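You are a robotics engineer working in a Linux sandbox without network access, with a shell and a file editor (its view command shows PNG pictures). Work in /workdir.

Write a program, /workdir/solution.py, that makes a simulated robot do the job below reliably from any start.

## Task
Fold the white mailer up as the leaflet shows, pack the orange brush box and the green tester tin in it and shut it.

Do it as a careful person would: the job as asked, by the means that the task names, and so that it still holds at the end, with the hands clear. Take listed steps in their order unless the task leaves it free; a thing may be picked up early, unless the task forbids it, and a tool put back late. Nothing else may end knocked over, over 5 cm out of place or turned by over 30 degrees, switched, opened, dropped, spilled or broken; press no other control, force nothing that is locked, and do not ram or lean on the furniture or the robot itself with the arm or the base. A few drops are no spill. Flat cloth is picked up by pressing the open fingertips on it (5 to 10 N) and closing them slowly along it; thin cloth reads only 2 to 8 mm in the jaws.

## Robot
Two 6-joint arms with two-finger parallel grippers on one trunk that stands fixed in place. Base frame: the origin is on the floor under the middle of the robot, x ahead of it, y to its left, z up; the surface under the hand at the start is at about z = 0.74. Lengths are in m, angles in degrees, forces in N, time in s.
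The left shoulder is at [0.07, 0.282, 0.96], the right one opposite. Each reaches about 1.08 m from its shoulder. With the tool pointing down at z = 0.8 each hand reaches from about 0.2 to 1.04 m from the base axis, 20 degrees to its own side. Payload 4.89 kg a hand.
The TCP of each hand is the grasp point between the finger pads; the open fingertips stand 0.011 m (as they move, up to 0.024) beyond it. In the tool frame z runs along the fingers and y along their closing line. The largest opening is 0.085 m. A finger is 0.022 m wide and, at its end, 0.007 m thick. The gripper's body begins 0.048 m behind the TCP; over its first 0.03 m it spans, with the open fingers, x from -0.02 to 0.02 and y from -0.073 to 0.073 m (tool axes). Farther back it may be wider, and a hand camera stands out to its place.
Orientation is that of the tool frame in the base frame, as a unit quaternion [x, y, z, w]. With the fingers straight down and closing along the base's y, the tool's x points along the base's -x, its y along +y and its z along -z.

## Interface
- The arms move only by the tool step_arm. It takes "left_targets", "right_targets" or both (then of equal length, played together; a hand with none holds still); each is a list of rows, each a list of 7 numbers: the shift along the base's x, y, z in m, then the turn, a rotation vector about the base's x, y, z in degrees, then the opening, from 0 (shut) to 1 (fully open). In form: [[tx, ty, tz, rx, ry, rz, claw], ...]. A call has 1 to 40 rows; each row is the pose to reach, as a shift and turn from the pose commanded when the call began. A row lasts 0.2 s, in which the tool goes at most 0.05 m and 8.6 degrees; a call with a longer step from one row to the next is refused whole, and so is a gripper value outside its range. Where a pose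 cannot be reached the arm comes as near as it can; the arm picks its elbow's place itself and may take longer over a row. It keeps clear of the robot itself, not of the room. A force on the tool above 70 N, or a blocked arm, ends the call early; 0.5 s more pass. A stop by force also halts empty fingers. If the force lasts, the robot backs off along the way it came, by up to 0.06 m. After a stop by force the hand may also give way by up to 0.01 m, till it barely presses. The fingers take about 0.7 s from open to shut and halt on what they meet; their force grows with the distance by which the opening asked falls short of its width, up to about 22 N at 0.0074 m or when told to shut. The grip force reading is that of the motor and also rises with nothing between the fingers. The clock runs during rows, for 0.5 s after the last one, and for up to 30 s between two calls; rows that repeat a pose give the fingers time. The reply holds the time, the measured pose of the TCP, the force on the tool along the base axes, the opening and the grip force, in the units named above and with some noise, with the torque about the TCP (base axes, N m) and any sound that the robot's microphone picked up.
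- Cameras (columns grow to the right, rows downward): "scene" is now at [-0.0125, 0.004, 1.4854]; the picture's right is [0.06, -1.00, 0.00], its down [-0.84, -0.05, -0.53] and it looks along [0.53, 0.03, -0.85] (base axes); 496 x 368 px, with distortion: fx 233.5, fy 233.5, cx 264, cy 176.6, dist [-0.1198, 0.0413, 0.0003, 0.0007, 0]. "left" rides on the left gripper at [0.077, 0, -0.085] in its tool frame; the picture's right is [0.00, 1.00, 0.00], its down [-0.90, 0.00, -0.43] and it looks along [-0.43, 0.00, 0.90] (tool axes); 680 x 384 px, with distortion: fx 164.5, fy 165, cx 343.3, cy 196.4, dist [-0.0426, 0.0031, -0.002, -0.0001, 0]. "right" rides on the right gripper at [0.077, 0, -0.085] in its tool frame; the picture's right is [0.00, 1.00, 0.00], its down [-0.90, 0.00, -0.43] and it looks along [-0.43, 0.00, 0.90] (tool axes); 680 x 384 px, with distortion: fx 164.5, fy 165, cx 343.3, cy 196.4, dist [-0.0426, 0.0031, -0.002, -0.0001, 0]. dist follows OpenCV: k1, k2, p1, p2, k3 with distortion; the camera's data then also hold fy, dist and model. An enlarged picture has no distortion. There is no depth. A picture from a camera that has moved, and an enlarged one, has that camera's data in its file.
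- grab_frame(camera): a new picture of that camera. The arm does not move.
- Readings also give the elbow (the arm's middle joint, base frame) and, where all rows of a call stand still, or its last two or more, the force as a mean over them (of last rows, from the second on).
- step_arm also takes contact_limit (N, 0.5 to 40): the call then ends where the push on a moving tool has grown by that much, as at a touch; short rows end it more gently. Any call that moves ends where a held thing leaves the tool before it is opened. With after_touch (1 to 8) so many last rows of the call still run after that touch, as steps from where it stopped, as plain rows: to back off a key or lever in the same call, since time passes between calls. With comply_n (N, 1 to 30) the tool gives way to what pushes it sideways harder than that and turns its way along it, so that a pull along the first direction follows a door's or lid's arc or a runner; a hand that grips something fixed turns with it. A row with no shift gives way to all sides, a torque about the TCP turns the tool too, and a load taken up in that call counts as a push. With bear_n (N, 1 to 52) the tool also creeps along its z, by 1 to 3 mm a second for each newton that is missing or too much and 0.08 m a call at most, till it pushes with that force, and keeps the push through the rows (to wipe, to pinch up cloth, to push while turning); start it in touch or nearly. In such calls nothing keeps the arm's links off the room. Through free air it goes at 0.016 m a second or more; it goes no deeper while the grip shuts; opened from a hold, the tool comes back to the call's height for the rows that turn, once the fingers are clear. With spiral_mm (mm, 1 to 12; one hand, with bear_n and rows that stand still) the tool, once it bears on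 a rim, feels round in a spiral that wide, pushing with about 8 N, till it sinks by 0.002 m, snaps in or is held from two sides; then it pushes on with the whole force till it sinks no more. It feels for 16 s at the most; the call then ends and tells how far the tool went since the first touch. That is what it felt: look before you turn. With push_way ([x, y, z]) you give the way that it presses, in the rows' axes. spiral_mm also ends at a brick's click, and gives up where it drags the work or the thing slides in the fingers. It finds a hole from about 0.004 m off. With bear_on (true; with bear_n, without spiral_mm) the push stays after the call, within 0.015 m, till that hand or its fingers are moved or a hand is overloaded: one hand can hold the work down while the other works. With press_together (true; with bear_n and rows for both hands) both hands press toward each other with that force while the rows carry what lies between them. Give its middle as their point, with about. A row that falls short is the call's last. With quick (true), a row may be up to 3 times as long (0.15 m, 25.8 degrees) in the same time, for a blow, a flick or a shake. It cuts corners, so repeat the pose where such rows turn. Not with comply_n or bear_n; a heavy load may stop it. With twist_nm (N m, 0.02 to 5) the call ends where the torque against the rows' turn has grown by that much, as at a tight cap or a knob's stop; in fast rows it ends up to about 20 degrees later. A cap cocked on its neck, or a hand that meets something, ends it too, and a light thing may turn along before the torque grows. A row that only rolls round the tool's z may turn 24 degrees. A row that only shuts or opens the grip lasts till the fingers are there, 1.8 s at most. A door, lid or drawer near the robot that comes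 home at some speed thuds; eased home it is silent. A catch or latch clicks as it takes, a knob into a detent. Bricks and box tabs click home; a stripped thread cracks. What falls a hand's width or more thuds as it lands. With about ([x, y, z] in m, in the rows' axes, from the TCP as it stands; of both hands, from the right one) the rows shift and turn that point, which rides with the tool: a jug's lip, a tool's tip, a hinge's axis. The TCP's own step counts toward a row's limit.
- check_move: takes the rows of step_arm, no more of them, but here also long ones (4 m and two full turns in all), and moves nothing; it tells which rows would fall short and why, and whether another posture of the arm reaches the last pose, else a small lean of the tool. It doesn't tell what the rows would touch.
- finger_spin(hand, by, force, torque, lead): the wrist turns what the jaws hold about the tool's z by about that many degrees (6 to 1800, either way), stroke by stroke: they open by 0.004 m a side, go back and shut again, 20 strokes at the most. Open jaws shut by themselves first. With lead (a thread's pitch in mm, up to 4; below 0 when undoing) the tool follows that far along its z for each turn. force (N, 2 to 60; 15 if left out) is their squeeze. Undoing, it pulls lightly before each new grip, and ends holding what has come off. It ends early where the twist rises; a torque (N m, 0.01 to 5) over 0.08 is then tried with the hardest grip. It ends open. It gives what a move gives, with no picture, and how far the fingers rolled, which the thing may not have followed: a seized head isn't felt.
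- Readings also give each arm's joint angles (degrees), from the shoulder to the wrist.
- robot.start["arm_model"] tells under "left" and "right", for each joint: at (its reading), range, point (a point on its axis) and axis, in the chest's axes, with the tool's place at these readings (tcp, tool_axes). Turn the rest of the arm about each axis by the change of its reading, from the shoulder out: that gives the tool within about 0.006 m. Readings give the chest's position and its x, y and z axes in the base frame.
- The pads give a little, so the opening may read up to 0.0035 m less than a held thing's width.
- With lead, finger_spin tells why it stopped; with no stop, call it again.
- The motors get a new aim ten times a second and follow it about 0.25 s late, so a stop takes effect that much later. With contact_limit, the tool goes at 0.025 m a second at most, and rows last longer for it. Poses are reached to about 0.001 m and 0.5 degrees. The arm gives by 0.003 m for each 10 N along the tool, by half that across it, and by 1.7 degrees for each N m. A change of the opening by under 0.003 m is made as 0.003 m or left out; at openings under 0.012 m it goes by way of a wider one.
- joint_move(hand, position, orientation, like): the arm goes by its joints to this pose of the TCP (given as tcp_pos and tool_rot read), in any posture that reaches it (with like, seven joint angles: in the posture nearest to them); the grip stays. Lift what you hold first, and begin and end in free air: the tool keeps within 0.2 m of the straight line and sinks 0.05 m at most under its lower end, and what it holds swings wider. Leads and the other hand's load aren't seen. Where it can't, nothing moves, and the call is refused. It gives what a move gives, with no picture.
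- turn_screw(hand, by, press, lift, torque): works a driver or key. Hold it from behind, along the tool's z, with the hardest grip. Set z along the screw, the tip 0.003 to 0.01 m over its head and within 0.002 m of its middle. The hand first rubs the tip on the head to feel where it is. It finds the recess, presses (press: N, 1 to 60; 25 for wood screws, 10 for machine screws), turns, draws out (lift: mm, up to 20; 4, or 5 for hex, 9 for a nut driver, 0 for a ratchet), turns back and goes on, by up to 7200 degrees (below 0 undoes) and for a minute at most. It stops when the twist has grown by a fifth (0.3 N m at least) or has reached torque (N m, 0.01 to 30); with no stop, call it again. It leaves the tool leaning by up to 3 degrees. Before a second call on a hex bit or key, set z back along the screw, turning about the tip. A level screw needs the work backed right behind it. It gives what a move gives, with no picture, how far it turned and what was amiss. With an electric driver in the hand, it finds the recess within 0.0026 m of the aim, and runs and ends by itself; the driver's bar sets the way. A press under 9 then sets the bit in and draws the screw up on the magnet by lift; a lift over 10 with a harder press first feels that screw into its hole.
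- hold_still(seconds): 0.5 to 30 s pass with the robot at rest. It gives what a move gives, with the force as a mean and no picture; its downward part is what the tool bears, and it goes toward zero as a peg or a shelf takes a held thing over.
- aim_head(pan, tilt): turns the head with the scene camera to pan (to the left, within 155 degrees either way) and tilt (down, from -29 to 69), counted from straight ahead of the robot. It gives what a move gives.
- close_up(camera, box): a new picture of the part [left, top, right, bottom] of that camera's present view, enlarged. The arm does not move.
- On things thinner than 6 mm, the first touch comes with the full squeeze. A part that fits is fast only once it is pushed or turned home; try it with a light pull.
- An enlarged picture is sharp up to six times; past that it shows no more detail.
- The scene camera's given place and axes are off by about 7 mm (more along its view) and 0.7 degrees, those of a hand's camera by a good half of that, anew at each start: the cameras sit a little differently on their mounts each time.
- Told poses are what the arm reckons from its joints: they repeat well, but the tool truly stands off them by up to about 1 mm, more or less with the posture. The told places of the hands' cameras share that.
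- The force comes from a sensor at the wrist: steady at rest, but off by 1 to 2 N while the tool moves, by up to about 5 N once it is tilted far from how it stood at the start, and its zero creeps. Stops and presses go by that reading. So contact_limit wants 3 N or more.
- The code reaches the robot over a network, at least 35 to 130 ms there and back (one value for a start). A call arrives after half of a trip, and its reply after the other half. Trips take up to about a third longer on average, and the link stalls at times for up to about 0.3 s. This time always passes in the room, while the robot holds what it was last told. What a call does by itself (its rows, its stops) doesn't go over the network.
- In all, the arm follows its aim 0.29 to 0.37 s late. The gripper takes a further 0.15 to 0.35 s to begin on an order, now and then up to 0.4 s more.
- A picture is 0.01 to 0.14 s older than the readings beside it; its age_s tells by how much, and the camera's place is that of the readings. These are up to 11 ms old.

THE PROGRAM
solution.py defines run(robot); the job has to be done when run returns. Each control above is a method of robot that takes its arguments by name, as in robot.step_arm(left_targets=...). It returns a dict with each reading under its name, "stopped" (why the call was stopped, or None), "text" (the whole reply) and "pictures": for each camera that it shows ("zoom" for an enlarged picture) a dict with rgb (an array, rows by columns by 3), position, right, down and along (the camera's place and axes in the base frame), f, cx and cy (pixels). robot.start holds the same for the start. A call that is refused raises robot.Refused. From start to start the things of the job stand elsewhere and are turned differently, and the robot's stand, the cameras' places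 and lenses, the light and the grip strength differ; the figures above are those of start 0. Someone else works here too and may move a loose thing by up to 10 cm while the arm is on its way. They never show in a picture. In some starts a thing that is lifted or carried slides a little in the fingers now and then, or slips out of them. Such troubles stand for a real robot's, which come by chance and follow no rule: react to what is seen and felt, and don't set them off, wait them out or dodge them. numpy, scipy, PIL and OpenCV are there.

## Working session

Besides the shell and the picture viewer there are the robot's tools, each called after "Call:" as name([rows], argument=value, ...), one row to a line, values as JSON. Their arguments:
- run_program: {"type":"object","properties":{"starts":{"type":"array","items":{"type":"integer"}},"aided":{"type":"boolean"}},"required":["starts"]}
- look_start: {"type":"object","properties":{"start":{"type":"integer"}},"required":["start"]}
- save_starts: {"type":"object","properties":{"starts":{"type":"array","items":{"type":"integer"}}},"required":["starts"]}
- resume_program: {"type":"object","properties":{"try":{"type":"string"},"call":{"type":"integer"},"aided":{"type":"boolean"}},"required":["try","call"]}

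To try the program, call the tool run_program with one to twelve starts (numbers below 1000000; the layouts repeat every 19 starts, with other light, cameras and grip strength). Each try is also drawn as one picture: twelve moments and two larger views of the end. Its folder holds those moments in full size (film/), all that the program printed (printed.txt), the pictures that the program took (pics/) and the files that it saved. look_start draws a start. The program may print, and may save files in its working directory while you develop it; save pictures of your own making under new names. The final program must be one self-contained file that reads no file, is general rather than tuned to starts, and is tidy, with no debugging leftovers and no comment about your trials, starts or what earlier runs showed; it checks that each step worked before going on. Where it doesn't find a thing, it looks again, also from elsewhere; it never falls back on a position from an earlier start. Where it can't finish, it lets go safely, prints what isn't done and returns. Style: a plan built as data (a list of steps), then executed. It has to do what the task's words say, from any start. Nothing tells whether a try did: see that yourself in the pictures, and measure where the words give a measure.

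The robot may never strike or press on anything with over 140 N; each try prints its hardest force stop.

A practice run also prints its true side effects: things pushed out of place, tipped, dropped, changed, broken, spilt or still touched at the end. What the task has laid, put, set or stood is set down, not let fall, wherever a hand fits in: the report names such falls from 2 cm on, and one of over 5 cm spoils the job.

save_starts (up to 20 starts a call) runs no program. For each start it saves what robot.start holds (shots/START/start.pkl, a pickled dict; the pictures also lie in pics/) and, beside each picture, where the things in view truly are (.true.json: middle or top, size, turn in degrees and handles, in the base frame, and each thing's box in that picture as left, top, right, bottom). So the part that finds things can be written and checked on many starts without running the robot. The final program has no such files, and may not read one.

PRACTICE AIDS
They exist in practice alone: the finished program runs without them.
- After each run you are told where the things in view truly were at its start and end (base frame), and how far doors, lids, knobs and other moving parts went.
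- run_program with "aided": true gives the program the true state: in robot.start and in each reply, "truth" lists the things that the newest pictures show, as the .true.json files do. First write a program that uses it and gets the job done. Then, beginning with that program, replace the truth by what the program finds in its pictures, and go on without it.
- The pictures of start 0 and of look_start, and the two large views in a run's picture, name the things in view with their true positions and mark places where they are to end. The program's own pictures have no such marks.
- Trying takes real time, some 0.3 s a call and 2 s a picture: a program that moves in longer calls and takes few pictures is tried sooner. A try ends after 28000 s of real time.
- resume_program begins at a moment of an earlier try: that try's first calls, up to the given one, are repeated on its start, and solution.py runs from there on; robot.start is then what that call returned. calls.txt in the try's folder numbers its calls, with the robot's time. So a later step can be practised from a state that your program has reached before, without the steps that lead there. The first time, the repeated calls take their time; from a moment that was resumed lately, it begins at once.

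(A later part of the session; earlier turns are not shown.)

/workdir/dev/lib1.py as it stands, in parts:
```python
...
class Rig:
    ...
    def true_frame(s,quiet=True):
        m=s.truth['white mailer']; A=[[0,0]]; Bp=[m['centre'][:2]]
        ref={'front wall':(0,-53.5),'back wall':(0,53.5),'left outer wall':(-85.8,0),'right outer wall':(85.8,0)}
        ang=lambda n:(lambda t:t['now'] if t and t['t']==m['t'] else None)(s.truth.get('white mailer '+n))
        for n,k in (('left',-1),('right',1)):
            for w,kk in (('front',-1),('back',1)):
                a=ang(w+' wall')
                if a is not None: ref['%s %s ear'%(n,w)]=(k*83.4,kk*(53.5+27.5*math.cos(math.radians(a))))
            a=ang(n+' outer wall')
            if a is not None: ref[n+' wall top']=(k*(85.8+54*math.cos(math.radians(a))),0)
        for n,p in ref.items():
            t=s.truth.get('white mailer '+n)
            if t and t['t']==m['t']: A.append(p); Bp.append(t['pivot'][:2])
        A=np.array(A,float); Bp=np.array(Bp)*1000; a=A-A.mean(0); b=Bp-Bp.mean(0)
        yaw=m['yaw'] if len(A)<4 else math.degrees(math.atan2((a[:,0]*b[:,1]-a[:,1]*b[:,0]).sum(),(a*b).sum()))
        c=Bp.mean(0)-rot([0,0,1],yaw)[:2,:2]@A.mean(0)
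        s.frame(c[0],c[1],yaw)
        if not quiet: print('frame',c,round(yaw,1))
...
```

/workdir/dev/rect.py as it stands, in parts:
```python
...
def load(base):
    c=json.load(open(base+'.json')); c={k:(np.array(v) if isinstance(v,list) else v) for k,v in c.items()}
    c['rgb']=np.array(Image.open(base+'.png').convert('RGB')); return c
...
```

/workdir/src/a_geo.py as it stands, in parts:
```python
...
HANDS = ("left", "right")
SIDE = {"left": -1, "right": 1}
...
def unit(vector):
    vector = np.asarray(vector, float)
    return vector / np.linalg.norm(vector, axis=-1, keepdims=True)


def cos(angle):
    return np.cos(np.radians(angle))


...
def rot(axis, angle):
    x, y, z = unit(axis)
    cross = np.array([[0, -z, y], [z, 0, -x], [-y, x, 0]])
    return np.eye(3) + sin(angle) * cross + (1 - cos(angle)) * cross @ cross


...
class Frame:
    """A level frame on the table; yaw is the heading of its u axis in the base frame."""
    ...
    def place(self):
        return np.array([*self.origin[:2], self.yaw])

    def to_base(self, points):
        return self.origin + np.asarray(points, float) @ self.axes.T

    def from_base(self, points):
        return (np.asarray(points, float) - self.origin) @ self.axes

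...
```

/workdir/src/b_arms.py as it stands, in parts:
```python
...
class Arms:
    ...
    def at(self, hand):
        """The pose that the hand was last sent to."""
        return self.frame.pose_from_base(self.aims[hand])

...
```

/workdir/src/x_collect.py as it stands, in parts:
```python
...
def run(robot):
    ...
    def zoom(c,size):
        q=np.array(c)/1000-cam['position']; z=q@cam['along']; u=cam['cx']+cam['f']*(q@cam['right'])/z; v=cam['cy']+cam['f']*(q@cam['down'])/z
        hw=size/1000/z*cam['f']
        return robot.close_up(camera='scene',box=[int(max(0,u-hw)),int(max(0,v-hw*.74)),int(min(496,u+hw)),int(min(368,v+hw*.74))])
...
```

Call:
run_program(starts=[1,3,5,14,9,16], aided=true)

```text
start 1: the program ran to its end; ended at 37 s after 26 calls; force stops 0; side effects: none; picture: runs/044_start1/film.png
truly, at the start (base frame, m): white mailer middle [0.422, 0.033, 0.741], turned -86.0 degrees; orange brush box middle [0.543, -0.263, 0.748], turned -52.0 degrees; white mailer inside top [0.426, 0.033, 0.742], turned -86.0 degrees; green tester tin middle [0.65, 0.277, 0.748], turned -140.0 degrees; grey outer cup middle [0.575, -0.385, 0.772], turned -90.0 degrees; mailer leaflet middle [0.825, -0.032, 0.873], turned -102.0 degrees; light switch rocker middle [0.986, 0.5, 1.193], turned to 7.0 degrees (shut -7.0, open 7.0); white cup liner middle [0.485, -0.38, 0.769], turned -90.0 degrees; white mailer right lid wing middle [0.59, -0.054, 0.741], turned to 0.0 degrees (shut 90.0, open 0.0); black cup collar middle [0.625, -0.48, 0.748], turned 90.0 degrees; white mailer right back ear middle [0.508, -0.069, 0.741], turned to 0.0 degrees (shut 90.0, open 0.0); white mailer right inner wall middle [0.433, -0.138, 0.741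], turned to 0.0 degrees (shut 90.0, open 0.0); white mailer right wall top middle [0.431, -0.109, 0.741], turned to 0.0 degrees (shut 90.0, open 0.0); white mailer tuck flap middle [0.658, 0.048, 0.741], turned to -0.0 degrees (shut 90.0, open 0.0); spray gun leaflet middle [0.794, -0.59, 0.873], turned -90.0 degrees; white mailer right outer wall middle [0.429, -0.08, 0.741], turned to -0.0 degrees (shut 90.0, open 0.0)
truly, at the end (base frame, m): white mailer middle [0.422, 0.033, 0.741], turned -86.0 degrees; orange brush box middle [0.543, -0.263, 0.748], turned -52.0 degrees; white mailer inside top [0.426, 0.033, 0.742], turned -86.0 degrees; green tester tin middle [0.65, 0.277, 0.748], turned -140.0 degrees; white cup liner middle [0.485, -0.38, 0.769], turned -90.0 degrees; green strainer middle [0.395, -0.385, 0.751], turned -90.0 degrees; yellow cup lid middle [0.405, -0.46, 0.758], turned -90.0 degrees; grey outer cup middle [0.575, -0.385, 0.772], turned -90.0 degrees; needle spring middle [0.4, -0.535, 0.758], turned -90.0 degrees; white mailer left inner wall middle [0.411, 0.204, 0.741], turned to 0.0 degrees (shut 90.0, open 0.0); white mailer left wall top middle [0.413, 0.175, 0.741], turned to 0.0 degrees (shut 90.0, open 0.0); paint needle middle [0.4, -0.585, 0.775], turned -90.0 degrees; parts block middle [0.4, -0.59, 0.748], turned -90.0 degrees; white mailer left outer wall middle [0.415, 0.145, 0.741], turned to -0.0 degrees (shut 90.0, open 0.0); white mailer right inner wall middle [0.433, -0.138, 0.741], turned to 0.0 degrees (shut 90.0, open 0.0); white mailer left front ear middle [0.337, 0.134, 0.741], turned to -0.0 degrees (shut 90.0, open 0.0)
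truly, parts that move: light switch rocker turns from -7 (shut) to 7 (open) degrees: 7 at the start, 7 to 7 on the way, 7 at the end; white mailer right lid wing turns from 90 (shut) to 0 (open) degrees: 0 at the start, 0 to 0 on the way, 0 at the end; white mailer right back ear turns from 90 (shut) to 0 (open) degrees: 0 at the start, 0 to 0 on the way, 0 at the end; white mailer right inner wall turns from 90 (shut) to 0 (open) degrees: 0 at the start, 0 to 0 on the way, 0 at the end; white mailer right wall top turns from 90 (shut) to 0 (open) degrees: 0 at the start, 0 to 0 on the way, 0 at the end; white mailer tuck flap turns from 90 (shut) to 0 (open) degrees: -0 at the start, -0 to -0 on the way, -0 at the end; white mailer right outer wall turns from 90 (shut) to 0 (open) degrees: -0 at the start, -0 to -0 on the way, -0 at the end; white mailer left inner wall turns from 90 (shut) to 0 (open) degrees: 0 at the start, 0 to 0 on the way, 0 at the end

start 3: the program ran to its end; ended at 36 s after 26 calls; force stops 0; side effects: none; picture: runs/044_start3/film.png
truly, at the start (base frame, m): white mailer middle [0.35, 0.046, 0.741], turned -64.0 degrees; orange brush box middle [0.407, -0.245, 0.748], turned -48.0 degrees; white mailer inside top [0.354, 0.048, 0.742], turned -64.0 degrees; green tester tin middle [0.557, 0.202, 0.75], turned 153.0 degrees; white mailer left lid wing middle [0.453, 0.204, 0.741], turned to 0.0 degrees (shut 90.0, open 0.0); white mailer tuck flap middle [0.563, 0.149, 0.741], turned to -0.0 degrees (shut 90.0, open 0.0); white mailer lid middle [0.494, 0.116, 0.741], turned to -0.0 degrees (shut 90.0, open 0.0); white mailer left back ear middle [0.375, 0.176, 0.741], turned to 0.0 degrees (shut 90.0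, open 0.0); white mailer back wall middle [0.423, 0.081, 0.741], turned to -0.0 degrees (shut 90.0, open 0.0); grey outer cup middle [0.525, -0.435, 0.772], turned -90.0 degrees; white mailer right lid wing middle [0.538, 0.029, 0.741], turned to 0.0 degrees (shut 90.0, open 0.0); white mailer right inner wall middle [0.425, -0.108, 0.741], turned to -0.0 degrees (shut 90.0, open 0.0); mailer leaflet middle [0.766, 0.043, 0.873], turned -90.0 degrees; white cup liner middle [0.435, -0.43, 0.769], turned -90.0 degrees; white mailer left outer wall middle [0.301, 0.148, 0.741], turned to 0.0 degrees (shut 90.0, open 0.0); white mailer left wall top middle [0.288, 0.174, 0.741], turned to -0.0 degrees (shut 90.0, open 0.0)
truly, at the end (base frame, m): white mailer middle [0.35, 0.046, 0.741], turned -64.0 degrees; orange brush box middle [0.407, -0.245, 0.748], turned -48.0 degrees; white mailer inside top [0.354, 0.048, 0.742], turned -64.0 degrees; green tester tin middle [0.557, 0.202, 0.75], turned 153.0 degrees; white cup liner middle [0.435, -0.43, 0.769], turned -90.0 degrees; green strainer middle [0.345, -0.435, 0.751], turned -90.0 degrees; grey outer cup middle [0.525, -0.435, 0.772], turned -90.0 degrees; yellow cup lid middle [0.355, -0.51, 0.758], turned -90.0 degrees; white mailer left lid wing middle [0.453, 0.204, 0.741], turned to 0.0 degrees (shut 90.0, open 0.0); white mailer left back ear middle [0.375, 0.176, 0.741], turned to 0.0 degrees (shut 90.0, open 0.0); white mailer left inner wall middle [0.275, 0.2, 0.741], turned to -0.0 degrees (shut 90.0, open 0.0); needle spring middle [0.35, -0.585, 0.758], turned -90.0 degrees; white mailer left wall top middle [0.288, 0.174, 0.741], turned to -0.0 degrees (shut 90.0, open 0.0); white mailer left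 outer wall middle [0.301, 0.148, 0.741], turned to 0.0 degrees (shut 90.0, open 0.0); black cup collar middle [0.575, -0.53, 0.748], turned 90.0 degrees; white mailer right inner wall middle [0.425, -0.108, 0.741], turned to -0.0 degrees (shut 90.0, open 0.0)
truly, parts that move: white mailer left lid wing turns from 90 (shut) to 0 (open) degrees: 0 at the start, 0 to 0 on the way, 0 at the end; white mailer tuck flap turns from 90 (shut) to 0 (open) degrees: -0 at the start, -0 to -0 on the way, -0 at the end; white mailer lid turns from 90 (shut) to 0 (open) degrees: -0 at the start, -0 to -0 on the way, -0 at the end; white mailer left back ear turns from 90 (shut) to 0 (open) degrees: 0 at the start, 0 to 0 on the way, 0 at the end; white mailer back wall turns from 90 (shut) to 0 (open) degrees: -0 at the start, -0 to -0 on the way, -0 at the end; white mailer right lid wing turns from 90 (shut) to 0 (open) degrees: 0 at the start, 0 to 0 on the way, 0 at the end; white mailer right inner wall turns from 90 (shut) to 0 (open) degrees: -0 at the start, -0 to -0 on the way, -0 at the end; white mailer left outer wall turns from 90 (shut) to 0 (open) degrees: 0 at the start, 0 to 0 on the way, 0 at the end

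start 5: the program ran to its end; ended at 39 s after 26 calls; force stops 0; side effects: none; picture: runs/044_start5/film.png
truly, at the start (base frame, m): white mailer middle [0.412, 0.083, 0.741], turned -127.0 degrees; orange brush box middle [0.573, -0.201, 0.748], turned -8.0 degrees; white mailer inside top [0.415, 0.081, 0.742], turned -127.0 degrees; green tester tin middle [0.535, 0.271, 0.75], turned 158.0 degrees; white mailer right lid wing middle [0.482, -0.092, 0.741], turned to 0.0 degrees (shut 90.0, open 0.0); white mailer tuck flap middle [0.6, -0.06, 0.741], turned to -0.0 degrees (shut 90.0, open 0.0); white mailer left inner wall middle [0.516, 0.219, 0.741], turned to -0.0 degrees (shut 90.0, open 0.0); white mailer lid middle [0.54, -0.014, 0.741], turned to -0.0 degrees (shut 90.0, open 0.0); white mailer left wall top middle [0.498, 0.196, 0.741], turned to -0.0 degrees (shut 90.0, open 0.0); white mailer right back ear middle [0.411, -0.05, 0.741], turned to 0.0 degrees (shut 90.0, open 0.0); white mailer left front ear middle [0.414, 0.216, 0.741], turned to -0.0 degrees (shut 90.0, open 0.0); grey outer cup middle [0.525, -0.385, 0.772], turned -90.0 degrees; white mailer left outer wall middle [0.48, 0.173, 0.741], turned to -0.0 degrees (shut 90.0, open 0.0); white cup liner middle [0.435, -0.38, 0.769], turned -90.0 degrees; white mailer back wall middle [0.476, 0.034, 0.741], turned to -0.0 degrees (shut 90.0, open 0.0); white mailer left lid wing middle [0.6, 0.063, 0.741], turned to 0.0 degrees (shut 90.0, open 0.0)
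truly, at the end (base frame, m): white mailer middle [0.412, 0.083, 0.741], turned -127.0 degrees; orange brush box middle [0.573, -0.201, 0.748], turned -8.0 degrees; white mailer inside top [0.415, 0.081, 0.742], turned -127.0 degrees; green tester tin middle [0.535, 0.271, 0.75], turned 158.0 degrees; white cup liner middle [0.435, -0.38, 0.769], turned -90.0 degrees; green strainer middle [0.345, -0.385, 0.751], turned -90.0 degrees; grey outer cup middle [0.525, -0.385, 0.772], turned -90.0 degrees; yellow cup lid middle [0.355, -0.46, 0.758], turned -90.0 degrees; white mailer left front ear middle [0.414, 0.216, 0.741], turned to -0.0 degrees (shut 90.0, open 0.0); needle spring middle [0.35, -0.535, 0.758], turned -90.0 degrees; white mailer left inner wall middle [0.516, 0.219, 0.741], turned to -0.0 degrees (shut 90.0, open 0.0); white mailer left wall top middle [0.498, 0.196, 0.741], turned to -0.0 degrees (shut 90.0, open 0.0); black cup collar middle [0.575, -0.48, 0.748], turned 90.0 degrees; paint needle middle [0.35, -0.585, 0.775], turned -90.0 degrees; white mailer left outer wall middle [0.48, 0.173, 0.741], turned to -0.0 degrees (shut 90.0, open 0.0); parts block middle [0.35, -0.59, 0.748], turned -90.0 degrees
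truly, parts that move: white mailer right lid wing turns from 90 (shut) to 0 (open) degrees: 0 at the start, 0 to 0 on the way, 0 at the end; white mailer tuck flap turns from 90 (shut) to 0 (open) degrees: -0 at the start, -0 to -0 on the way, -0 at the end; white mailer left inner wall turns from 90 (shut) to 0 (open) degrees: -0 at the start, -0 to -0 on the way, -0 at the end; white mailer lid turns from 90 (shut) to 0 (open) degrees: -0 at the start, -0 to -0 on the way, -0 at the end; white mailer left wall top turns from 90 (shut) to 0 (open) degrees: -0 at the start, -0 to -0 on the way, -0 at the end; white mailer right back ear turns from 90 (shut) to 0 (open) degrees: 0 at the start, 0 to 0 on the way, 0 at the end; white mailer left front ear turns from 90 (shut) to 0 (open) degrees: -0 at the start, -0 to -0 on the way, -0 at the end; white mailer left outer wall turns from 90 (shut) to 0 (open) degrees: -0 at the start, -0 to -0 on the way, -0 at the end

start 14: the program ran to its end; ended at 39 s after 26 calls; force stops 0; side effects: none; picture: runs/044_start14/film.png
truly, at the start (base frame, m): white mailer middle [0.595, 0.035, 0.741], turned -44.0 degrees; orange brush box middle [0.851, -0.245, 0.748], turned 8.0 degrees; white mailer inside top [0.598, 0.038, 0.742], turned -44.0 degrees; green tester tin middle [0.581, 0.211, 0.75], turned 63.0 degrees; light switch rocker middle [0.697, 0.626, 1.193], turned to 7.0 degrees (shut -7.0, open 7.0); white mailer right front ear middle [0.617, -0.095, 0.741], turned to -0.0 degrees (shut 90.0, open 0.0); white mailer front wall middle [0.539, -0.022, 0.741], turned to -0.0 degrees (shut 90.0, open 0.0); white mailer left lid wing middle [0.636, 0.219, 0.741], turned to 0.0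 degrees (shut 90.0, open 0.0); white mailer right outer wall middle [0.676, -0.043, 0.741], turned to 0.0 degrees (shut 90.0, open 0.0); white mailer right wall top middle [0.697, -0.063, 0.741], turned to -0.0 degrees (shut 90.0, open 0.0); white mailer right inner wall middle [0.718, -0.083, 0.741], turned to -0.0 degrees (shut 90.0, open 0.0); white mailer left back ear middle [0.572, 0.166, 0.741], turned to -0.0 degrees (shut 90.0, open 0.0); white mailer left front ear middle [0.463, 0.052, 0.741], turned to -0.0 degrees (shut 90.0, open 0.0); white mailer tuck flap middle [0.758, 0.206, 0.741], turned to -0.0 degrees (shut 90.0, open 0.0); white mailer lid middle [0.706, 0.151, 0.741], turned to 0.0 degrees (shut 90.0, open 0.0); white mailer right back ear middle [0.726, 0.018, 0.741], turned to 0.0 degrees (shut 90.0, open 0.0)
truly, at the end (base frame, m): white mailer middle [0.595, 0.035, 0.741], turned -44.0 degrees; orange brush box middle [0.851, -0.245, 0.748], turned 8.0 degrees; white mailer inside top [0.598, 0.038, 0.742], turned -44.0 degrees; green tester tin middle [0.581, 0.211, 0.75], turned 63.0 degrees; white mailer left inner wall middle [0.471, 0.154, 0.741], turned to -0.0 degrees (shut 90.0, open 0.0); white mailer left wall top middle [0.492, 0.134, 0.741], turned to -0.0 degrees (shut 90.0, open 0.0); white mailer left back ear middle [0.572, 0.166, 0.741], turned to -0.0 degrees (shut 90.0, open 0.0); white mailer left outer wall middle [0.513, 0.114, 0.741], turned to 0.0 degrees (shut 90.0, open 0.0); white mailer left lid wing middle [0.636, 0.219, 0.741], turned to 0.0 degrees (shut 90.0, open 0.0); white mailer left front ear middle [0.463, 0.052, 0.741], turned to -0.0 degrees (shut 90.0, open 0.0); white mailer right front ear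 middle [0.617, -0.095, 0.741], turned to -0.0 degrees (shut 90.0, open 0.0); white mailer back wall middle [0.651, 0.093, 0.741], turned to -0.0 degrees (shut 90.0, open 0.0); white mailer front wall middle [0.539, -0.022, 0.741], turned to -0.0 degrees (shut 90.0, open 0.0); white mailer lid middle [0.706, 0.151, 0.741], turned to 0.0 degrees (shut 90.0, open 0.0); light switch rocker middle [0.697, 0.626, 1.193], turned to 7.0 degrees (shut -7.0, open 7.0)
truly, parts that move: light switch rocker turns from -7 (shut) to 7 (open) degrees: 7 at the start, 7 to 7 on the way, 7 at the end; white mailer right front ear turns from 90 (shut) to 0 (open) degrees: -0 at the start, -0 to -0 on the way, -0 at the end; white mailer front wall turns from 90 (shut) to 0 (open) degrees: -0 at the start, -0 to -0 on the way, -0 at the end; white mailer left lid wing turns from 90 (shut) to 0 (open) degrees: 0 at the start, 0 to 0 on the way, 0 at the end; white mailer right outer wall turns from 90 (shut) to 0 (open) degrees: 0 at the start, 0 to 0 on the way, 0 at the end; white mailer right wall top turns from 90 (shut) to 0 (open) degrees: -0 at the start, -0 to -0 on the way, -0 at the end; white mailer right inner wall turns from 90 (shut) to 0 (open) degrees: -0 at the start, -0 to -0 on the way, -0 at the end; white mailer left back ear turns from 90 (shut) to 0 (open) degrees: -0 at the start, -0 to -0 on the way, -0 at the end

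start 9: the program ran to its end; ended at 37 s after 26 calls; force stops 0; side effects: none; picture: runs/044_start9/film.png
truly, at the start (base frame, m): white mailer middle [0.524, -0.075, 0.741], turned 7.0 degrees; orange brush box middle [0.597, -0.255, 0.748], turned 13.0 degrees; white mailer inside top [0.523, -0.071, 0.742], turned 7.0 degrees; green tester tin middle [0.658, 0.156, 0.748], turned 120.0 degrees; grey outer cup middle [0.575, -0.485, 0.772], turned -90.0 degrees; white mailer right lid wing middle [0.601, 0.097, 0.741], turned to 0.0 degrees (shut 90.0, open 0.0); white mailer tuck flap middle [0.495, 0.159, 0.741], turned to -0.0 degrees (shut 90.0, open 0.0); white mailer right front ear middle [0.639, -0.14, 0.741], turned to -0.0 degrees (shut 90.0, open 0.0); white mailer front wall middle [0.534, -0.155, 0.741], turned to 0.0 degrees (shut 90.0, open 0.0); white mailer lid middle [0.504, 0.084, 0.741], turned to -0.0 degrees (shut 90.0, open 0.0); white cup liner middle [0.485, -0.48, 0.769], turned -90.0 degrees; white mailer right back ear middle [0.62, 0.016, 0.741], turned to 0.0 degrees (shut 90.0, open 0.0); mailer leaflet middle [0.83, -0.062, 0.873], turned -87.0 degrees; white mailer back wall middle [0.514, 0.005, 0.741], turned to -0.0 degrees (shut 90.0, open 0.0); white mailer left front ear middle [0.427, -0.166, 0.741], turned to -0.0 degrees (shut 90.0, open 0.0); white mailer right outer wall middle [0.636, -0.061, 0.741], turned to -0.0 degrees (shut 90.0, open 0.0)
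truly, at the end (base frame, m): white mailer middle [0.524, -0.075, 0.741], turned 7.0 degrees; orange brush box middle [0.597, -0.255, 0.748], turned 13.0 degrees; white mailer inside top [0.523, -0.071, 0.742], turned 7.0 degrees; green tester tin middle [0.658, 0.156, 0.748], turned 120.0 degrees; white cup liner middle [0.485, -0.48, 0.769], turned -90.0 degrees; green strainer middle [0.395, -0.485, 0.751], turned -90.0 degrees; yellow cup lid middle [0.405, -0.56, 0.758], turned -90.0 degrees; grey outer cup middle [0.575, -0.485, 0.772], turned -90.0 degrees; white mailer left front ear middle [0.427, -0.166, 0.741], turned to -0.0 degrees (shut 90.0, open 0.0); white mailer tuck flap middle [0.495, 0.159, 0.741], turned to -0.0 degrees (shut 90.0, open 0.0); white mailer front wall middle [0.534, -0.155, 0.741], turned to 0.0 degrees (shut 90.0, open 0.0); needle spring middle [0.4, -0.635, 0.758], turned -90.0 degrees; white mailer left inner wall middle [0.354, -0.096, 0.741], turned to 0.0 degrees (shut 90.0, open 0.0); white mailer left wall top middle [0.383, -0.092, 0.741], turned to 0.0 degrees (shut 90.0, open 0.0); white mailer left outer wall middle [0.412, -0.089, 0.741], turned to -0.0 degrees (shut 90.0, open 0.0); white mailer left lid wing middle [0.407, 0.073, 0.741], turned to 0.0 degrees (shut 90.0, open 0.0)
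truly, parts that move: white mailer right lid wing turns from 90 (shut) to 0 (open) degrees: 0 at the start, 0 to 0 on the way, 0 at the end; white mailer tuck flap turns from 90 (shut) to 0 (open) degrees: -0 at the start, -0 to -0 on the way, -0 at the end; white mailer right front ear turns from 90 (shut) to 0 (open) degrees: -0 at the start, -0 to -0 on the way, -0 at the end; white mailer front wall turns from 90 (shut) to 0 (open) degrees: 0 at the start, 0 to 0 on the way, 0 at the end; white mailer lid turns from 90 (shut) to 0 (open) degrees: -0 at the start, -0 to -0 on the way, -0 at the end; white mailer right back ear turns from 90 (shut) to 0 (open) degrees: 0 at the start, 0 to 0 on the way, 0 at the end; white mailer back wall turns from 90 (shut) to 0 (open) degrees: -0 at the start, -0 to -0 on the way, -0 at the end; white mailer left front ear turns from 90 (shut) to 0 (open) degrees: -0 at the start, -0 to -0 on the way, -0 at the end

start 16: the program ran to its end; ended at 37 s after 26 calls; force stops 0; side effects: none; picture: runs/044_start16/film.png
truly, at the start (base frame, m): white mailer middle [0.363, -0.134, 0.741], turned -117.0 degrees; orange brush box middle [0.584, -0.397, 0.748], turned 39.0 degrees; white mailer inside top [0.367, -0.136, 0.742], turned -117.0 degrees; green tester tin middle [0.561, 0.061, 0.748], turned -142.0 degrees; mailer leaflet middle [0.754, -0.081, 0.873], turned -86.0 degrees; grey outer cup middle [0.475, -0.535, 0.772], turned -90.0 degrees; white mailer left lid wing middle [0.551, -0.122, 0.741], turned to 0.0 degrees (shut 90.0, open 0.0); white mailer left inner wall middle [0.442, 0.018, 0.741], turned to 0.0 degrees (shut 90.0, open 0.0); white mailer left back ear middle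 [0.482, -0.075, 0.741], turned to 0.0 degrees (shut 90.0, open 0.0); white cup liner middle [0.385, -0.53, 0.769], turned -90.0 degrees; white mailer left wall top middle [0.429, -0.007, 0.741], turned to 0.0 degrees (shut 90.0, open 0.0); black cup collar middle [0.525, -0.63, 0.748], turned 90.0 degrees; white mailer left outer wall middle [0.415, -0.033, 0.741], turned to -0.0 degrees (shut 90.0, open 0.0); yellow cup lid middle [0.305, -0.61, 0.758], turned -90.0 degrees; green strainer middle [0.295, -0.535, 0.751], turned -90.0 degrees; spray gun leaflet middle [0.694, -0.74, 0.873], turned -90.0 degrees
truly, at the end (base frame, m): white mailer middle [0.363, -0.134, 0.741], turned -117.0 degrees; orange brush box middle [0.584, -0.397, 0.748], turned 39.0 degrees; white mailer inside top [0.367, -0.136, 0.742], turned -117.0 degrees; green tester tin middle [0.561, 0.061, 0.748], turned -142.0 degrees; white mailer right lid wing middle [0.462, -0.295, 0.741], turned to 0.0 degrees (shut 90.0, open 0.0); white mailer right back ear middle [0.384, -0.265, 0.741], turned to 0.0 degrees (shut 90.0, open 0.0); white cup liner middle [0.385, -0.53, 0.769], turned -90.0 degrees; white mailer right inner wall middle [0.284, -0.286, 0.741], turned to 0.0 degrees (shut 90.0, open 0.0); white mailer right wall top middle [0.298, -0.26, 0.741], turned to 0.0 degrees (shut 90.0, open 0.0); white mailer right outer wall middle [0.311, -0.234, 0.741], turned to -0.0 degrees (shut 90.0, open 0.0); grey outer cup middle [0.475, -0.535, 0.772], turned -90.0 degrees; white mailer lid middle [0.505, -0.207, 0.741], turned to -0.0 degrees (shut 90.0, open 0.0); white mailer back wall middle [0.435, -0.171, 0.741], turned to -0.0 degrees (shut 90.0, open 0.0); green strainer middle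 [0.295, -0.535, 0.751], turned -90.0 degrees; white mailer tuck flap middle [0.573, -0.242, 0.741], turned to -0.0 degrees (shut 90.0, open 0.0); white mailer right front ear middle [0.244, -0.192, 0.741], turned to -0.0 degrees (shut 90.0, open 0.0)
truly, parts that move: white mailer left lid wing turns from 90 (shut) to 0 (open) degrees: 0 at the start, 0 to 0 on the way, 0 at the end; white mailer left inner wall turns from 90 (shut) to 0 (open) degrees: 0 at the start, 0 to 0 on the way, 0 at the end; white mailer left back ear turns from 90 (shut) to 0 (open) degrees: 0 at the start, 0 to 0 on the way, 0 at the end; white mailer left wall top turns from 90 (shut) to 0 (open) degrees: 0 at the start, 0 to 0 on the way, 0 at the end; white mailer left outer wall turns from 90 (shut) to 0 (open) degrees: -0 at the start, -0 to -0 on the way, -0 at the end; white mailer right lid wing turns from 90 (shut) to 0 (open) degrees: 0 at the start, 0 to 0 on the way, 0 at the end; white mailer right back ear turns from 90 (shut) to 0 (open) degrees: 0 at the start, 0 to 0 on the way, 0 at the end; white mailer right inner wall turns from 90 (shut) to 0 (open) degrees: 0 at the start, 0 to 0 on the way, 0 at the end
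```

```bash
cd /workdir/src && cat > c_card.py <<'E'

# ---------------------------------------------------------------- the mailer's shape

CARD = 1.6
Panel = namedtuple("Panel", "parent hinge outward outline")


def symmetric(half):
    return half + [(-u, v) for u, v in reversed(half)]


def cut_blank():
    """The panels of the flat blank, each after the one that it hangs on."""
    panels = {
        "floor": Panel(None, None, None, symmetric([(85.8, -53.5), (85.8, 53.5)])),
        "front": Panel("floor", (0, -53.5), (0, -1), symmetric(
            [(83.4, -53.5), (83.4, -106.7), (11, -106.7), (8, -101.5), (3, -99.7)])),
        "back": Panel("floor", (0, 53.5), (0, 1), symmetric([(83.4, 53.5), (83.4, 107.5)])),
        "lid": Panel("back", (0, 107.5), (0, 1), symmetric([(77.4, 107.5), (77.4, 212)])),
        "flap": Panel("lid", (0, 212), (0, 1), symmetric(
            [(72.7, 212), (72.7, 238), (70, 248), (63, 256), (52, 260)])),
    }
    ear = [(83.4, 55.3), (128, 55.3), (132, 59), (132, 89.5), (107.5, 103.6), (83.4, 105.3)]
    parts = (
        ("front ear", "front", 83.4, [(u, -v) for u, v in ear]),
        ("back ear", "back", 83.4, ear),
        ("outer", "floor", 85.8, [(85.8, -54), (139.8, -54), (139.8, 54), (85.8, 54)]),
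        ("top", "{} outer", 139.8, [(139.8, -51), (144.6, -51), (144.6, 51), (139.8, 51)]),
        ("inner", "{} top", 144.6, [(144.6, -51), (195.5, -48), (195.5, 48), (144.6, 51)]),
        ("wing", "lid", 77.4, [(77.4, 109), (92, 112), (105, 121), (115, 137), (122, 165), (122, 190), (77.4, 205)]),
    )
    for hand, side in SIDE.items():
        for name, parent, hinge, outline in parts:
            panels[f"{hand} {name}"] = Panel(parent.format(hand), (side * hinge, 0), (side, 0),
                                             [(side * u, v) for u, v in outline])
    return panels


PANELS = cut_blank()
PANEL_MAP_CORNER = np.array([-210, -120])


def draw_panels():
    """The number of the panel at each point of the flat blank, at two cells a mm; -1 beside it."""
    cells = np.full((780, 840), -1, np.int32)
    for number, panel in enumerate(PANELS.values()):
        cv2.fillPoly(cells, [np.round(32 * (panel.outline - PANEL_MAP_CORNER)).astype(np.int32)], number, shift=4)
    return cells


PANEL_MAP = draw_panels()


def panel_at(points):
    cells = np.round(2 * (points[..., :2] - PANEL_MAP_CORNER)).astype(int)
    return PANEL_MAP[np.clip(cells[..., 1], 0, 779), np.clip(cells[..., 0], 0, 839)]


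def sample_outline(outline, spacing):
    """Points along a polygon, clear of its corners, and the outward direction at each."""
    corners = np.array(outline, float)
    sense = np.sign(cv2.contourArea(corners.astype(np.float32), oriented=True))
    points, outward = [], []
    for start, end in zip(corners, np.roll(corners, -1, 0)):
        count = round(np.linalg.norm(end - start) / spacing)
        along = unit(end - start)
        points += [[*(start + (end - start) * (i + 0.5) / count), 0] for i in range(count)]
        outward += [[sense * along[1], -sense * along[0], 0]] * count
    return np.array(points), np.array(outward)


def sample_rims():
    rims = [sample_outline(panel.outline, 6) for panel in PANELS.values()]
    points, outward = (np.vstack(part) for part in zip(*rims))
    owner = np.repeat(np.arange(len(rims)), [len(rim[0]) for rim in rims])
    return points, outward, owner, panel_at(points + outward) < 0


RIM_POINTS, RIM_OUTWARD, RIM_PANEL, RIM_CUT = sample_rims()


def fold(angles):
    """The turn and the shift that take each panel's middle plane to its folded place."""
    placed = {"floor": (np.eye(3), CARD / 2 * Z)}
    for name, panel in list(PANELS.items())[1:]:
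        turn, shift = placed[panel.parent]
        bend = rot([panel.outward[1], -panel.outward[0], 0], angles.get(name, 0))
        hinge = np.array([*panel.hinge, 0])
        placed[name] = (turn @ bend, turn @ (hinge - bend @ hinge) + shift)
    return tuple(np.array(part) for part in zip(*placed.values()))

E
cat > d_view.py <<'E'

# ---------------------------------------------------------------- pictures

class View:
    """A picture with its camera; fix is a shift and a turn of the camera along its own axes."""

    def __init__(self, picture, fix=np.zeros(6)):
        self.picture = picture
        self.rgb = np.asarray(picture["rgb"], np.float32)
        self.focus = np.array([picture["f"], picture.get("fy", picture["f"])])
        self.middle = np.array([picture["cx"], picture["cy"]])
        self.correct(fix)

    def correct(self, fix):
        axes = np.column_stack([self.picture[name] for name in ("right", "down", "along")])
        self.eye = 1000 * np.array(self.picture["position"]) + axes @ fix[:3]
        self.axes = axes @ Rotation.from_rotvec(fix[3:], degrees=True).as_matrix()

    def project(self, points):
        """Pixels of points in the base frame; those out of the lens's field land far outside."""
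        seen = (points - self.eye) @ self.axes
        flat = seen[..., :2] / np.maximum(seen[..., 2:], 1e-3)
        r2 = (flat ** 2).sum(-1, keepdims=True)
        if self.picture.get("dist") is not None:
            k1, k2, p1, p2, k3 = self.picture["dist"]
            flat = (flat * (1 + k1 * r2 + k2 * r2 ** 2 + k3 * r2 ** 3 + 2 * flat @ [[p2], [p1]]) + r2 * [p2, p1])
        return np.where(r2 < 6, self.middle + self.focus * flat, -1e4)

    def shows(self, pixels, margin=2):
        return ((pixels >= margin) & (pixels <= np.array(self.rgb.shape[1::-1]) - 1 - margin)).all(-1)

    def scale(self, points):
        """Pixels a mm at these points."""
        return self.focus[0] / np.linalg.norm(points - self.eye, axis=-1)


def sample(image, pixels):
    pixels = pixels.astype(np.float32)
    flat = pixels.reshape(len(pixels), -1, 2)
    values = cv2.remap(image, flat[..., 0], flat[..., 1], cv2.INTER_LINEAR, borderMode=cv2.BORDER_REPLICATE)
    return values.reshape(pixels.shape[:-1] + image.shape[2:])


def whiteness(view, around):
    """About 1 on white card and 0 on the wood around that point, in light or in shadow."""
    steps = np.linspace(-240, 240, 49)
    pixels = view.project(around + np.array([[x, y, 0] for x in steps for y in steps]))
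    red, _, blue = sample(view.rgb, pixels[view.shows(pixels)]).T
    wood = np.percentile(blue / (red + 1), 25)
    white = view.rgb[..., 2] - 0.85 * wood * view.rgb[..., 0]
    low, high = np.percentile(blue - 0.85 * wood * red, [25, 96])
    return ((white - low) / max(high - low, 10)).astype(np.float32)


Edges = namedtuple("Edges", "points along outward")


def edge_normals(view, edges):
    pixels = view.project(edges.points)
    along = unit(view.project(edges.points + edges.along) - pixels + 1e-9)
    normals = along[:, ::-1] * (1, -1)
    sense = np.sign(((view.project(edges.points + edges.outward) - pixels) * normals).sum(-1))
    return pixels, along, normals * sense[:, None]


def trace_edges(view, image, edges, span):
    """Seeks, within span mm across each edge, where the image drops outward.

    Gives the pixels found, the edges' normals in the picture and the heights of the drops.
    """
    pixels, along, normals = edge_normals(view, edges)
    spans = np.maximum(span * view.scale(edges.points), 1.5)
    reach = math.ceil(spans.max()) + 3
    across = np.arange(-reach, reach + 0.25, 0.5)
    lines = pixels[:, None] + across[:, None] * normals[:, None]
    profile = np.mean([sample(image, lines + shift * along[:, None]) for shift in (-1.5, 0, 1.5)], 0)
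    drop = -8 * ndimage.gaussian_filter1d(profile, 1.2, order=1)
    peaks = (drop >= np.roll(drop, 1, 1)) & (drop > np.roll(drop, -1, 1)) & (np.abs(across) <= spans[:, None])
    merit = np.where(peaks, np.sqrt(np.maximum(drop, 0)) * (1 - 0.5 * (across / spans[:, None]) ** 2), 0)
    best = np.clip(merit.argmax(1), 1, len(across) - 2)
    before, height, after = (drop[np.arange(len(best)), best + i] for i in (-1, 0, 1))
    offset = across[best] + 0.25 * np.clip((after - before) / np.maximum(2 * height - before - after, 1e-6), -1, 1)
    found = (merit.max(1) > 0) & view.shows(pixels, 4)
    return pixels + offset[:, None] * normals, normals, np.where(found, height, 0)


def settle(values, prior, spread, misfit):
    """A few robust Gauss-Newton steps; misfit gives residuals in units of their expected size."""
    values = np.array(values, float)
    for _ in range(3):
        residual = misfit(values)
        slopes = np.column_stack([(misfit(values + 0.02 * step) - residual) / 0.02 for step in np.eye(len(values))])
        weighted = slopes.T / (1 + residual ** 2 / 4)
        values -= np.linalg.solve(weighted @ slopes + np.diag(spread ** -2.0),
                                  weighted @ residual + (values - prior) / spread ** 2)
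    return values


def mailer_edges(frame, angles, eye, chosen=None):
    """The rims of the faces turned to the eye, and which of them have wood or a cut face beyond."""
    turns, shifts = fold(angles)
    eye = frame.from_base(eye)
    turn, normal = turns[RIM_PANEL], turns[RIM_PANEL, :, 2]
    points = np.einsum("nij,nj->ni", turn, RIM_POINTS) + shifts[RIM_PANEL]
    outward = np.einsum("nij,nj->ni", turn, RIM_OUTWARD)
    sight = unit(eye - points)
    facing = (normal * sight).sum(-1)
    points = points + CARD / 2 * np.sign(facing)[:, None] * normal
    along = np.cross(normal, outward)
    beyond = np.cross(along, sight) * np.sign(facing)[:, None]
    if chosen is None:
        def covered(probes, from_distance):
            start = np.einsum("pij,npi->npj", turns, probes[:, None] - shifts)
            way = np.einsum("pij,ni->npj", turns, sight)
            distance = -start[..., 2] / np.where(np.abs(way[..., 2]) < 1e-6, 1e-6, way[..., 2])
            hit = panel_at(start + distance[..., None] * way) == np.arange(len(turns))
            return (hit & (distance > from_distance)).any(1)

        cut_face_shows = RIM_CUT & ((outward * sight).sum(-1) > 0.35)
        chosen = ((np.abs(facing) > 0.06) & ~covered(points - 1.5 * beyond, 1.5) & ~covered(points + beyond, 4)
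                  & (cut_face_shows | ~(covered(points + 1.5 * beyond, -1e3) | covered(points + 4 * beyond, -1e3))))
    return Edges(frame.to_base(points[chosen]), along[chosen] @ frame.axes.T, beyond[chosen] @ frame.axes.T), chosen


class TopView:
    """A grid of square cells on a level plane; rows run along the base's x, columns along its y."""

    def __init__(self, middle, half, cell):
        self.cell = cell
        steps = np.arange(-half, half + cell / 2, cell)
        self.points = np.stack([*np.meshgrid(middle[0] + steps, middle[1] + steps, indexing="ij"),
                                np.full((len(steps),) * 2, middle[2])], -1)
        self.corner = self.points[0, 0]

    def draw(self, view, image):
        """The image laid on the plane, and where the view shows the plane."""
        blur = 0.4 * self.cell * view.scale(self.points.mean((0, 1)))
        pixels = view.project(self.points)
        return sample(cv2.GaussianBlur(image, (0, 0), blur), pixels), view.shows(pixels)

    def cells(self, points):
        return (points[..., :2] - self.corner[:2]) / self.cell

    def read(self, image, points):
        cells = np.clip(np.round(self.cells(points)).astype(int), 0, len(image) - 1)
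        return image[cells[..., 0], cells[..., 1]]


def search_mailer(view, white, frame, angles, reach, turn):
    """The frame within reach and turn of this one where the mailer's outline matches best."""
    cell, half = 4, 68
    top = TopView(frame.origin, cell * (half + reach // cell), cell)
    image, shown = top.draw(view, white)
    image = np.where(shown, np.clip(2 * image, 0, 1), 0).astype(np.float32)
    best = (-np.inf, frame)
    for yaw in frame.yaw + np.arange(-turn, turn + 1, 3):
        edges, _ = mailer_edges(Frame(*frame.origin[:2], yaw, frame.origin[2]), angles, view.eye)
        pattern = np.zeros((2 * half + 1,) * 2, np.float32)
        for sign in (-1, 1):
            rays = edges.points - sign * 7 * edges.outward - view.eye
            flat = view.eye + rays * (frame.origin[2] - view.eye[2]) / rays[:, 2:] - frame.origin
            cells = np.clip(np.round(flat[:, :2] / cell).astype(int) + half, 0, 2 * half)
            np.add.at(pattern, (cells[:, 0], cells[:, 1]), sign / len(cells))
        scores = cv2.matchTemplate(image, pattern, cv2.TM_CCORR)
        row, column = np.unravel_index(scores.argmax(), scores.shape)
        if scores.max() > best[0]:
            best = (scores.max(), Frame(*top.points[row + half, column + half, :2], yaw, frame.origin[2]))
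    return best[1]


EDGE_DROP = 0.12


def fit_mailer(view, white, frame, angles, loose, spans=(9, 5, 3, 2)):
    """Refines the frame, and the angles named in loose (with their spreads), on the edges."""
    def unpack(values):
        return Frame(*values[:3], frame.origin[2]), {**angles, **dict(zip(loose, values[3:]))}

    prior = np.array([*frame.place, *[angles.get(name, 0) for name in loose], 0])
    values, spread = prior, np.array([20, 20, 10, *loose.values(), 0.1])
    for span in spans:
        edges, chosen = mailer_edges(*unpack(values), view.eye)
        found, normals, drop = trace_edges(view, white, edges, span)
        weight = np.clip(drop / EDGE_DROP - 1, 0, 1) / (0.15 * span * view.scale(edges.points))

        def misfit(trial):
            points = mailer_edges(*unpack(trial), view.eye, chosen)[0].points
            return weight * (((view.project(points) - found) * normals).sum(-1) + trial[-1])

        values = settle(values, prior, spread, misfit)
    return unpack(values)


def edge_support(view, white, frame, angles, span=2):
    """For each rim point: 1 where its edge is seen, -1 where it is missing, 0 where none is due."""
    edges, chosen = mailer_edges(frame, angles, view.eye)
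    drop = trace_edges(view, white, edges, span)[2]
    support = np.zeros(len(chosen))
    support[chosen] = np.clip(drop / EDGE_DROP - 2, -1, 1) * view.shows(view.project(edges.points), 4)
    return support


def calibrate(views, frame):
    """Finds how each camera sits on its mount from pictures (camera, view) of the flat blank."""
    cameras = sorted({camera for camera, _ in views})
    whites = [whiteness(view, frame.to_base([0, 60, 0])) for _, view in views]
    prior = np.array([*frame.origin, frame.yaw] + [0] * 7 * len(cameras), float)
    spread = np.concatenate([[30, 30, 3, 5]] + [[8, 8, 12, 0.8, 0.8, 0.8, 0.3] if camera == "scene" else
                                                [4, 4, 6, 0.4, 0.4, 0.4, 0.3] for camera in cameras])

    def unpack(values):
        fixes = dict(zip(cameras, values[4:].reshape(-1, 7)))
        for camera, view in views:
            view.correct(fixes[camera][:6])
        return Frame(values[0], values[1], values[3], values[2]), fixes

    marks = []
    for (_, view), white in zip(views, whites):
        own = fit_mailer(view, white, search_mailer(view, white, frame, {}, 28, 3), {}, {})[0]
        edges, chosen = mailer_edges(own, {}, view.eye)
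        marks.append((chosen, *trace_edges(view, white, edges, 3)))

    def misfit(values):
        trial, fixes = unpack(values)
        residuals = []
        for (camera, view), (chosen, found, normals, drop) in zip(views, marks):
            pixels = view.project(trial.to_base(RIM_POINTS[chosen] + CARD * Z))
            gaps = ((pixels - found) * normals).sum(-1) + fixes[camera][6]
            residuals.append(gaps * (drop > 2 * EDGE_DROP) / tolerance)
        return np.concatenate(residuals)

    values = prior
    for tolerance in (10, 2, 0.4, 0.3):
        values = settle(values, prior, spread, misfit)
    residuals = misfit(values)
    frame, fixes = unpack(values)
    return frame, {camera: fix[:6] for camera, fix in fixes.items()}, np.mean(np.abs(residuals[residuals != 0]) < 3)

E
cat > t_common.py <<'E'
import pickle,glob,time,json
from PIL import Image
for f in ('a_geo','b_arms','c_card','d_view','e_things','f_table'):
    try: exec(open('/workdir/src/%s.py'%f).read())
    except FileNotFoundError: pass
np.set_printoptions(precision=2,suppress=True,linewidth=200)
def true_frame(truth):
    T={t['name']:t for t in truth}; m=T['white mailer']; A=[[0,0]]; Bp=[m['centre'][:2]]
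    ref={'front wall':(0,-53.5),'back wall':(0,53.5),'left outer wall':(-85.8,0),'right outer wall':(85.8,0)}
    ang=lambda n:T.get('white mailer '+n,{}).get('now')
    for n,k in (('left',-1),('right',1)):
        for w,kk in (('front',-1),('back',1)):
            a=ang(w+' wall')
            if a is not None: ref['%s %s ear'%(n,w)]=(k*83.4,kk*(53.5+27.5*cos(a)))
        a=ang(n+' outer wall')
        if a is not None: ref[n+' wall top']=(k*(85.8+54*cos(a)),0)
    if ang('back wall') is not None: ref['lid']=(0,53.5+54*cos(ang('back wall')))
    for n,p in ref.items():
        t=T.get('white mailer '+n)
        if t: A.append(p); Bp.append(t['pivot'][:2])
    A=np.array(A,float); Bp=np.array(Bp)*1000; a=A-A.mean(0); b=Bp-Bp.mean(0)
    yaw=m['yaw'] if len(A)<4 else math.degrees(math.atan2((a[:,0]*b[:,1]-a[:,1]*b[:,0]).sum(),(a*b).sum()))
    c=Bp.mean(0)-rot(Z,yaw)[:2,:2]@A.mean(0)
    return Frame(c[0],c[1],yaw,740)
def data(run='044'): return {int(d.split('start')[1]):pickle.load(open(glob.glob(d+'/**/data.pkl',recursive=True)[0],'rb')) for d in sorted(glob.glob('/workdir/runs/%s_*'%run))}
def tile(ims,cols,name='m'):
    h=max(i.shape[0] for i in ims); w=max(i.shape[1] for i in ims); M=np.zeros((h*-(-len(ims)//cols),w*cols,3),np.uint8)
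    for k,i in enumerate(ims):
        if i.ndim==2: i=np.dstack([np.clip(i*255,0,255)]*3)
        M[h*(k//cols):h*(k//cols)+i.shape[0],w*(k%cols):w*(k%cols)+i.shape[1]]=i
    Image.fromarray(M).save('/workdir/pics/%s.png'%name)
def overlay(view,frame,angles,white=None,k=1):
    im=cv2.resize(view.rgb,None,fx=k,fy=k,interpolation=cv2.INTER_CUBIC).clip(0,255).astype(np.uint8)
    e,ch=mailer_edges(frame,angles,view.eye); s=edge_support(view,white,frame,angles)[ch] if white is not None else np.ones(len(e.points))
    for p,q in zip(view.project(e.points),s): cv2.circle(im,tuple(np.round(((p+.5)*k-.5)*16).astype(int).tolist()),16,(0,0,255) if q>0 else (255,0,0),-1,cv2.LINE_AA,4)
    return im
E
cat > t1.py <<'E'
from t_common import *
out={}
for s,D in data().items():
    t0=time.time(); T=true_frame(D['scene'][1]); v=View(D['wide'][0]); F0=Frame(470,-40,-90,740); w=whiteness(v,F0.origin)
    F=search_mailer(v,w,F0,{},340,180); F=fit_mailer(v,w,F,{},{})[0]; t1=time.time()
    views=[('scene',View(D['zoom'][0]))]+[(h,View(D[h,i][0])) for h in HANDS for i in range(4)]
    G,fix,q=calibrate(views,F); out[s]=(G.origin,G.yaw,fix)
    print(s,'coarse',F.place-T.place,'cal',G.origin-T.origin,round(G.yaw-T.yaw,2),'q %.2f'%q,'t %.1f %.1f'%(t1-t0,time.time()-t1),fix['scene'],fix['left'],fix['right'])
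    for k in ('scene','wide','zoom','tight'):
        v=View(D[k][0],fix['scene']); w=whiteness(v,G.origin); H=fit_mailer(v,w,G,{},{})[0]; print('   ',k,H.place-T.place,end='')
    print()
    if s==5: tile([overlay(v,G,{},whiteness(v,G.origin)) for c,v in views[:5]]+[whiteness(views[0][1],G.origin)],3)
pickle.dump(out,open('cal.pkl','wb'))
E
python3 t1.py
```

```text
1 coarse [ 1.96 -0.82 -0.22] cal [0.   0.31 4.76] -0.23 q 0.91 t 1.1 1.1 [-2.55  2.4   4.66  0.22  0.04  0.04] [ 0.31  1.07 -1.09 -0.06  0.06 -0.17] [ 1.06  3.75 -5.84 -0.42  0.29  0.04]
    scene [ 1.34  1.24 -0.22]    wide [ 0.67  0.76 -0.24]    zoom [-0.01  0.3  -0.23]    tight [-0.38  0.05 -0.23]
14 coarse [ 6.34  4.13 -0.75] cal [ 0.94  0.13 -0.86] -0.12 q 0.92 t 1.1 1.1 [-4.96 -4.67 12.   -0.44  0.56 -0.79] [-5.44 -2.07  1.93  0.09  0.   -0.04] [ 1.75  0.62 -3.66  0.05 -0.21  0.15]
    scene [ 2.88  1.45 -0.06]    wide [ 1.52  0.6  -0.13]    zoom [ 0.84  0.22 -0.13]    tight [ 0.38 -0.04 -0.14]
16 coarse [10.59  5.82 -0.58] cal [ 0.36 -1.02  2.07] -0.08 q 0.90 t 1.1 1.1 [ 2.01  5.76 -0.24 -0.2   0.29 -0.53] [ 1.03  1.3  -3.68  0.04  0.22  0.02] [ 4.05  0.71  3.17  0.11  0.07 -0.11]
    scene [ 1.92  0.15 -0.09]    wide [ 0.84 -0.78 -0.09]    zoom [ 0.34 -1.02 -0.08]    tight [ 0.15 -0.88 -0.09]
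3 coarse [-4.64  1.29 -0.45] cal [ 1.6  -0.09  1.54] -0.4 q 0.88 t 1.1 1.1 [-0.18 -4.14 16.52  0.02  0.   -0.02] [ 2.99  1.3   3.39 -0.02  0.04  0.23] [ 3.96 -1.81  4.03  0.15 -0.08 -0.06]
    scene [ 2.98  1.24 -0.39]    wide [ 2.    0.47 -0.4 ]    zoom [ 1.64 -0.02 -0.41]    tight [ 1.56 -0.37 -0.42]
5 coarse [ 7.98 -5.89 -0.04] cal [ 0.3   0.06 -2.52] -0.73 q 0.91 t 1.1 1.1 [-0.84  1.64 19.98 -0.59 -0.44  0.74] [-0.33  6.72  8.56 -0.31 -0.27  0.3 ] [-2.59 -2.99  4.85  0.3  -0.18  0.22]
    scene [ 1.31  0.75 -0.71]    wide [ 0.44  0.04 -0.72]    zoom [ 0.05 -0.25 -0.74]    tight [-0.08 -0.47 -0.75]
9 coarse [18.17  3.19  0.07] cal [0.47 0.55 2.57] 0.32 q 0.86 t 1.0 1.0 [ 9.01  2.73  1.27 -0.62 -0.38 -0.15] [-5.44 -0.26  5.8  -0.25  0.38 -0.29] [-3.02  3.28  5.82  0.3   0.07  0.34]
    scene [2.07 1.51 0.34]    wide [0.94 1.02 0.32]    zoom [0.51 0.56 0.32]    tight [0.3  0.22 0.33]
```

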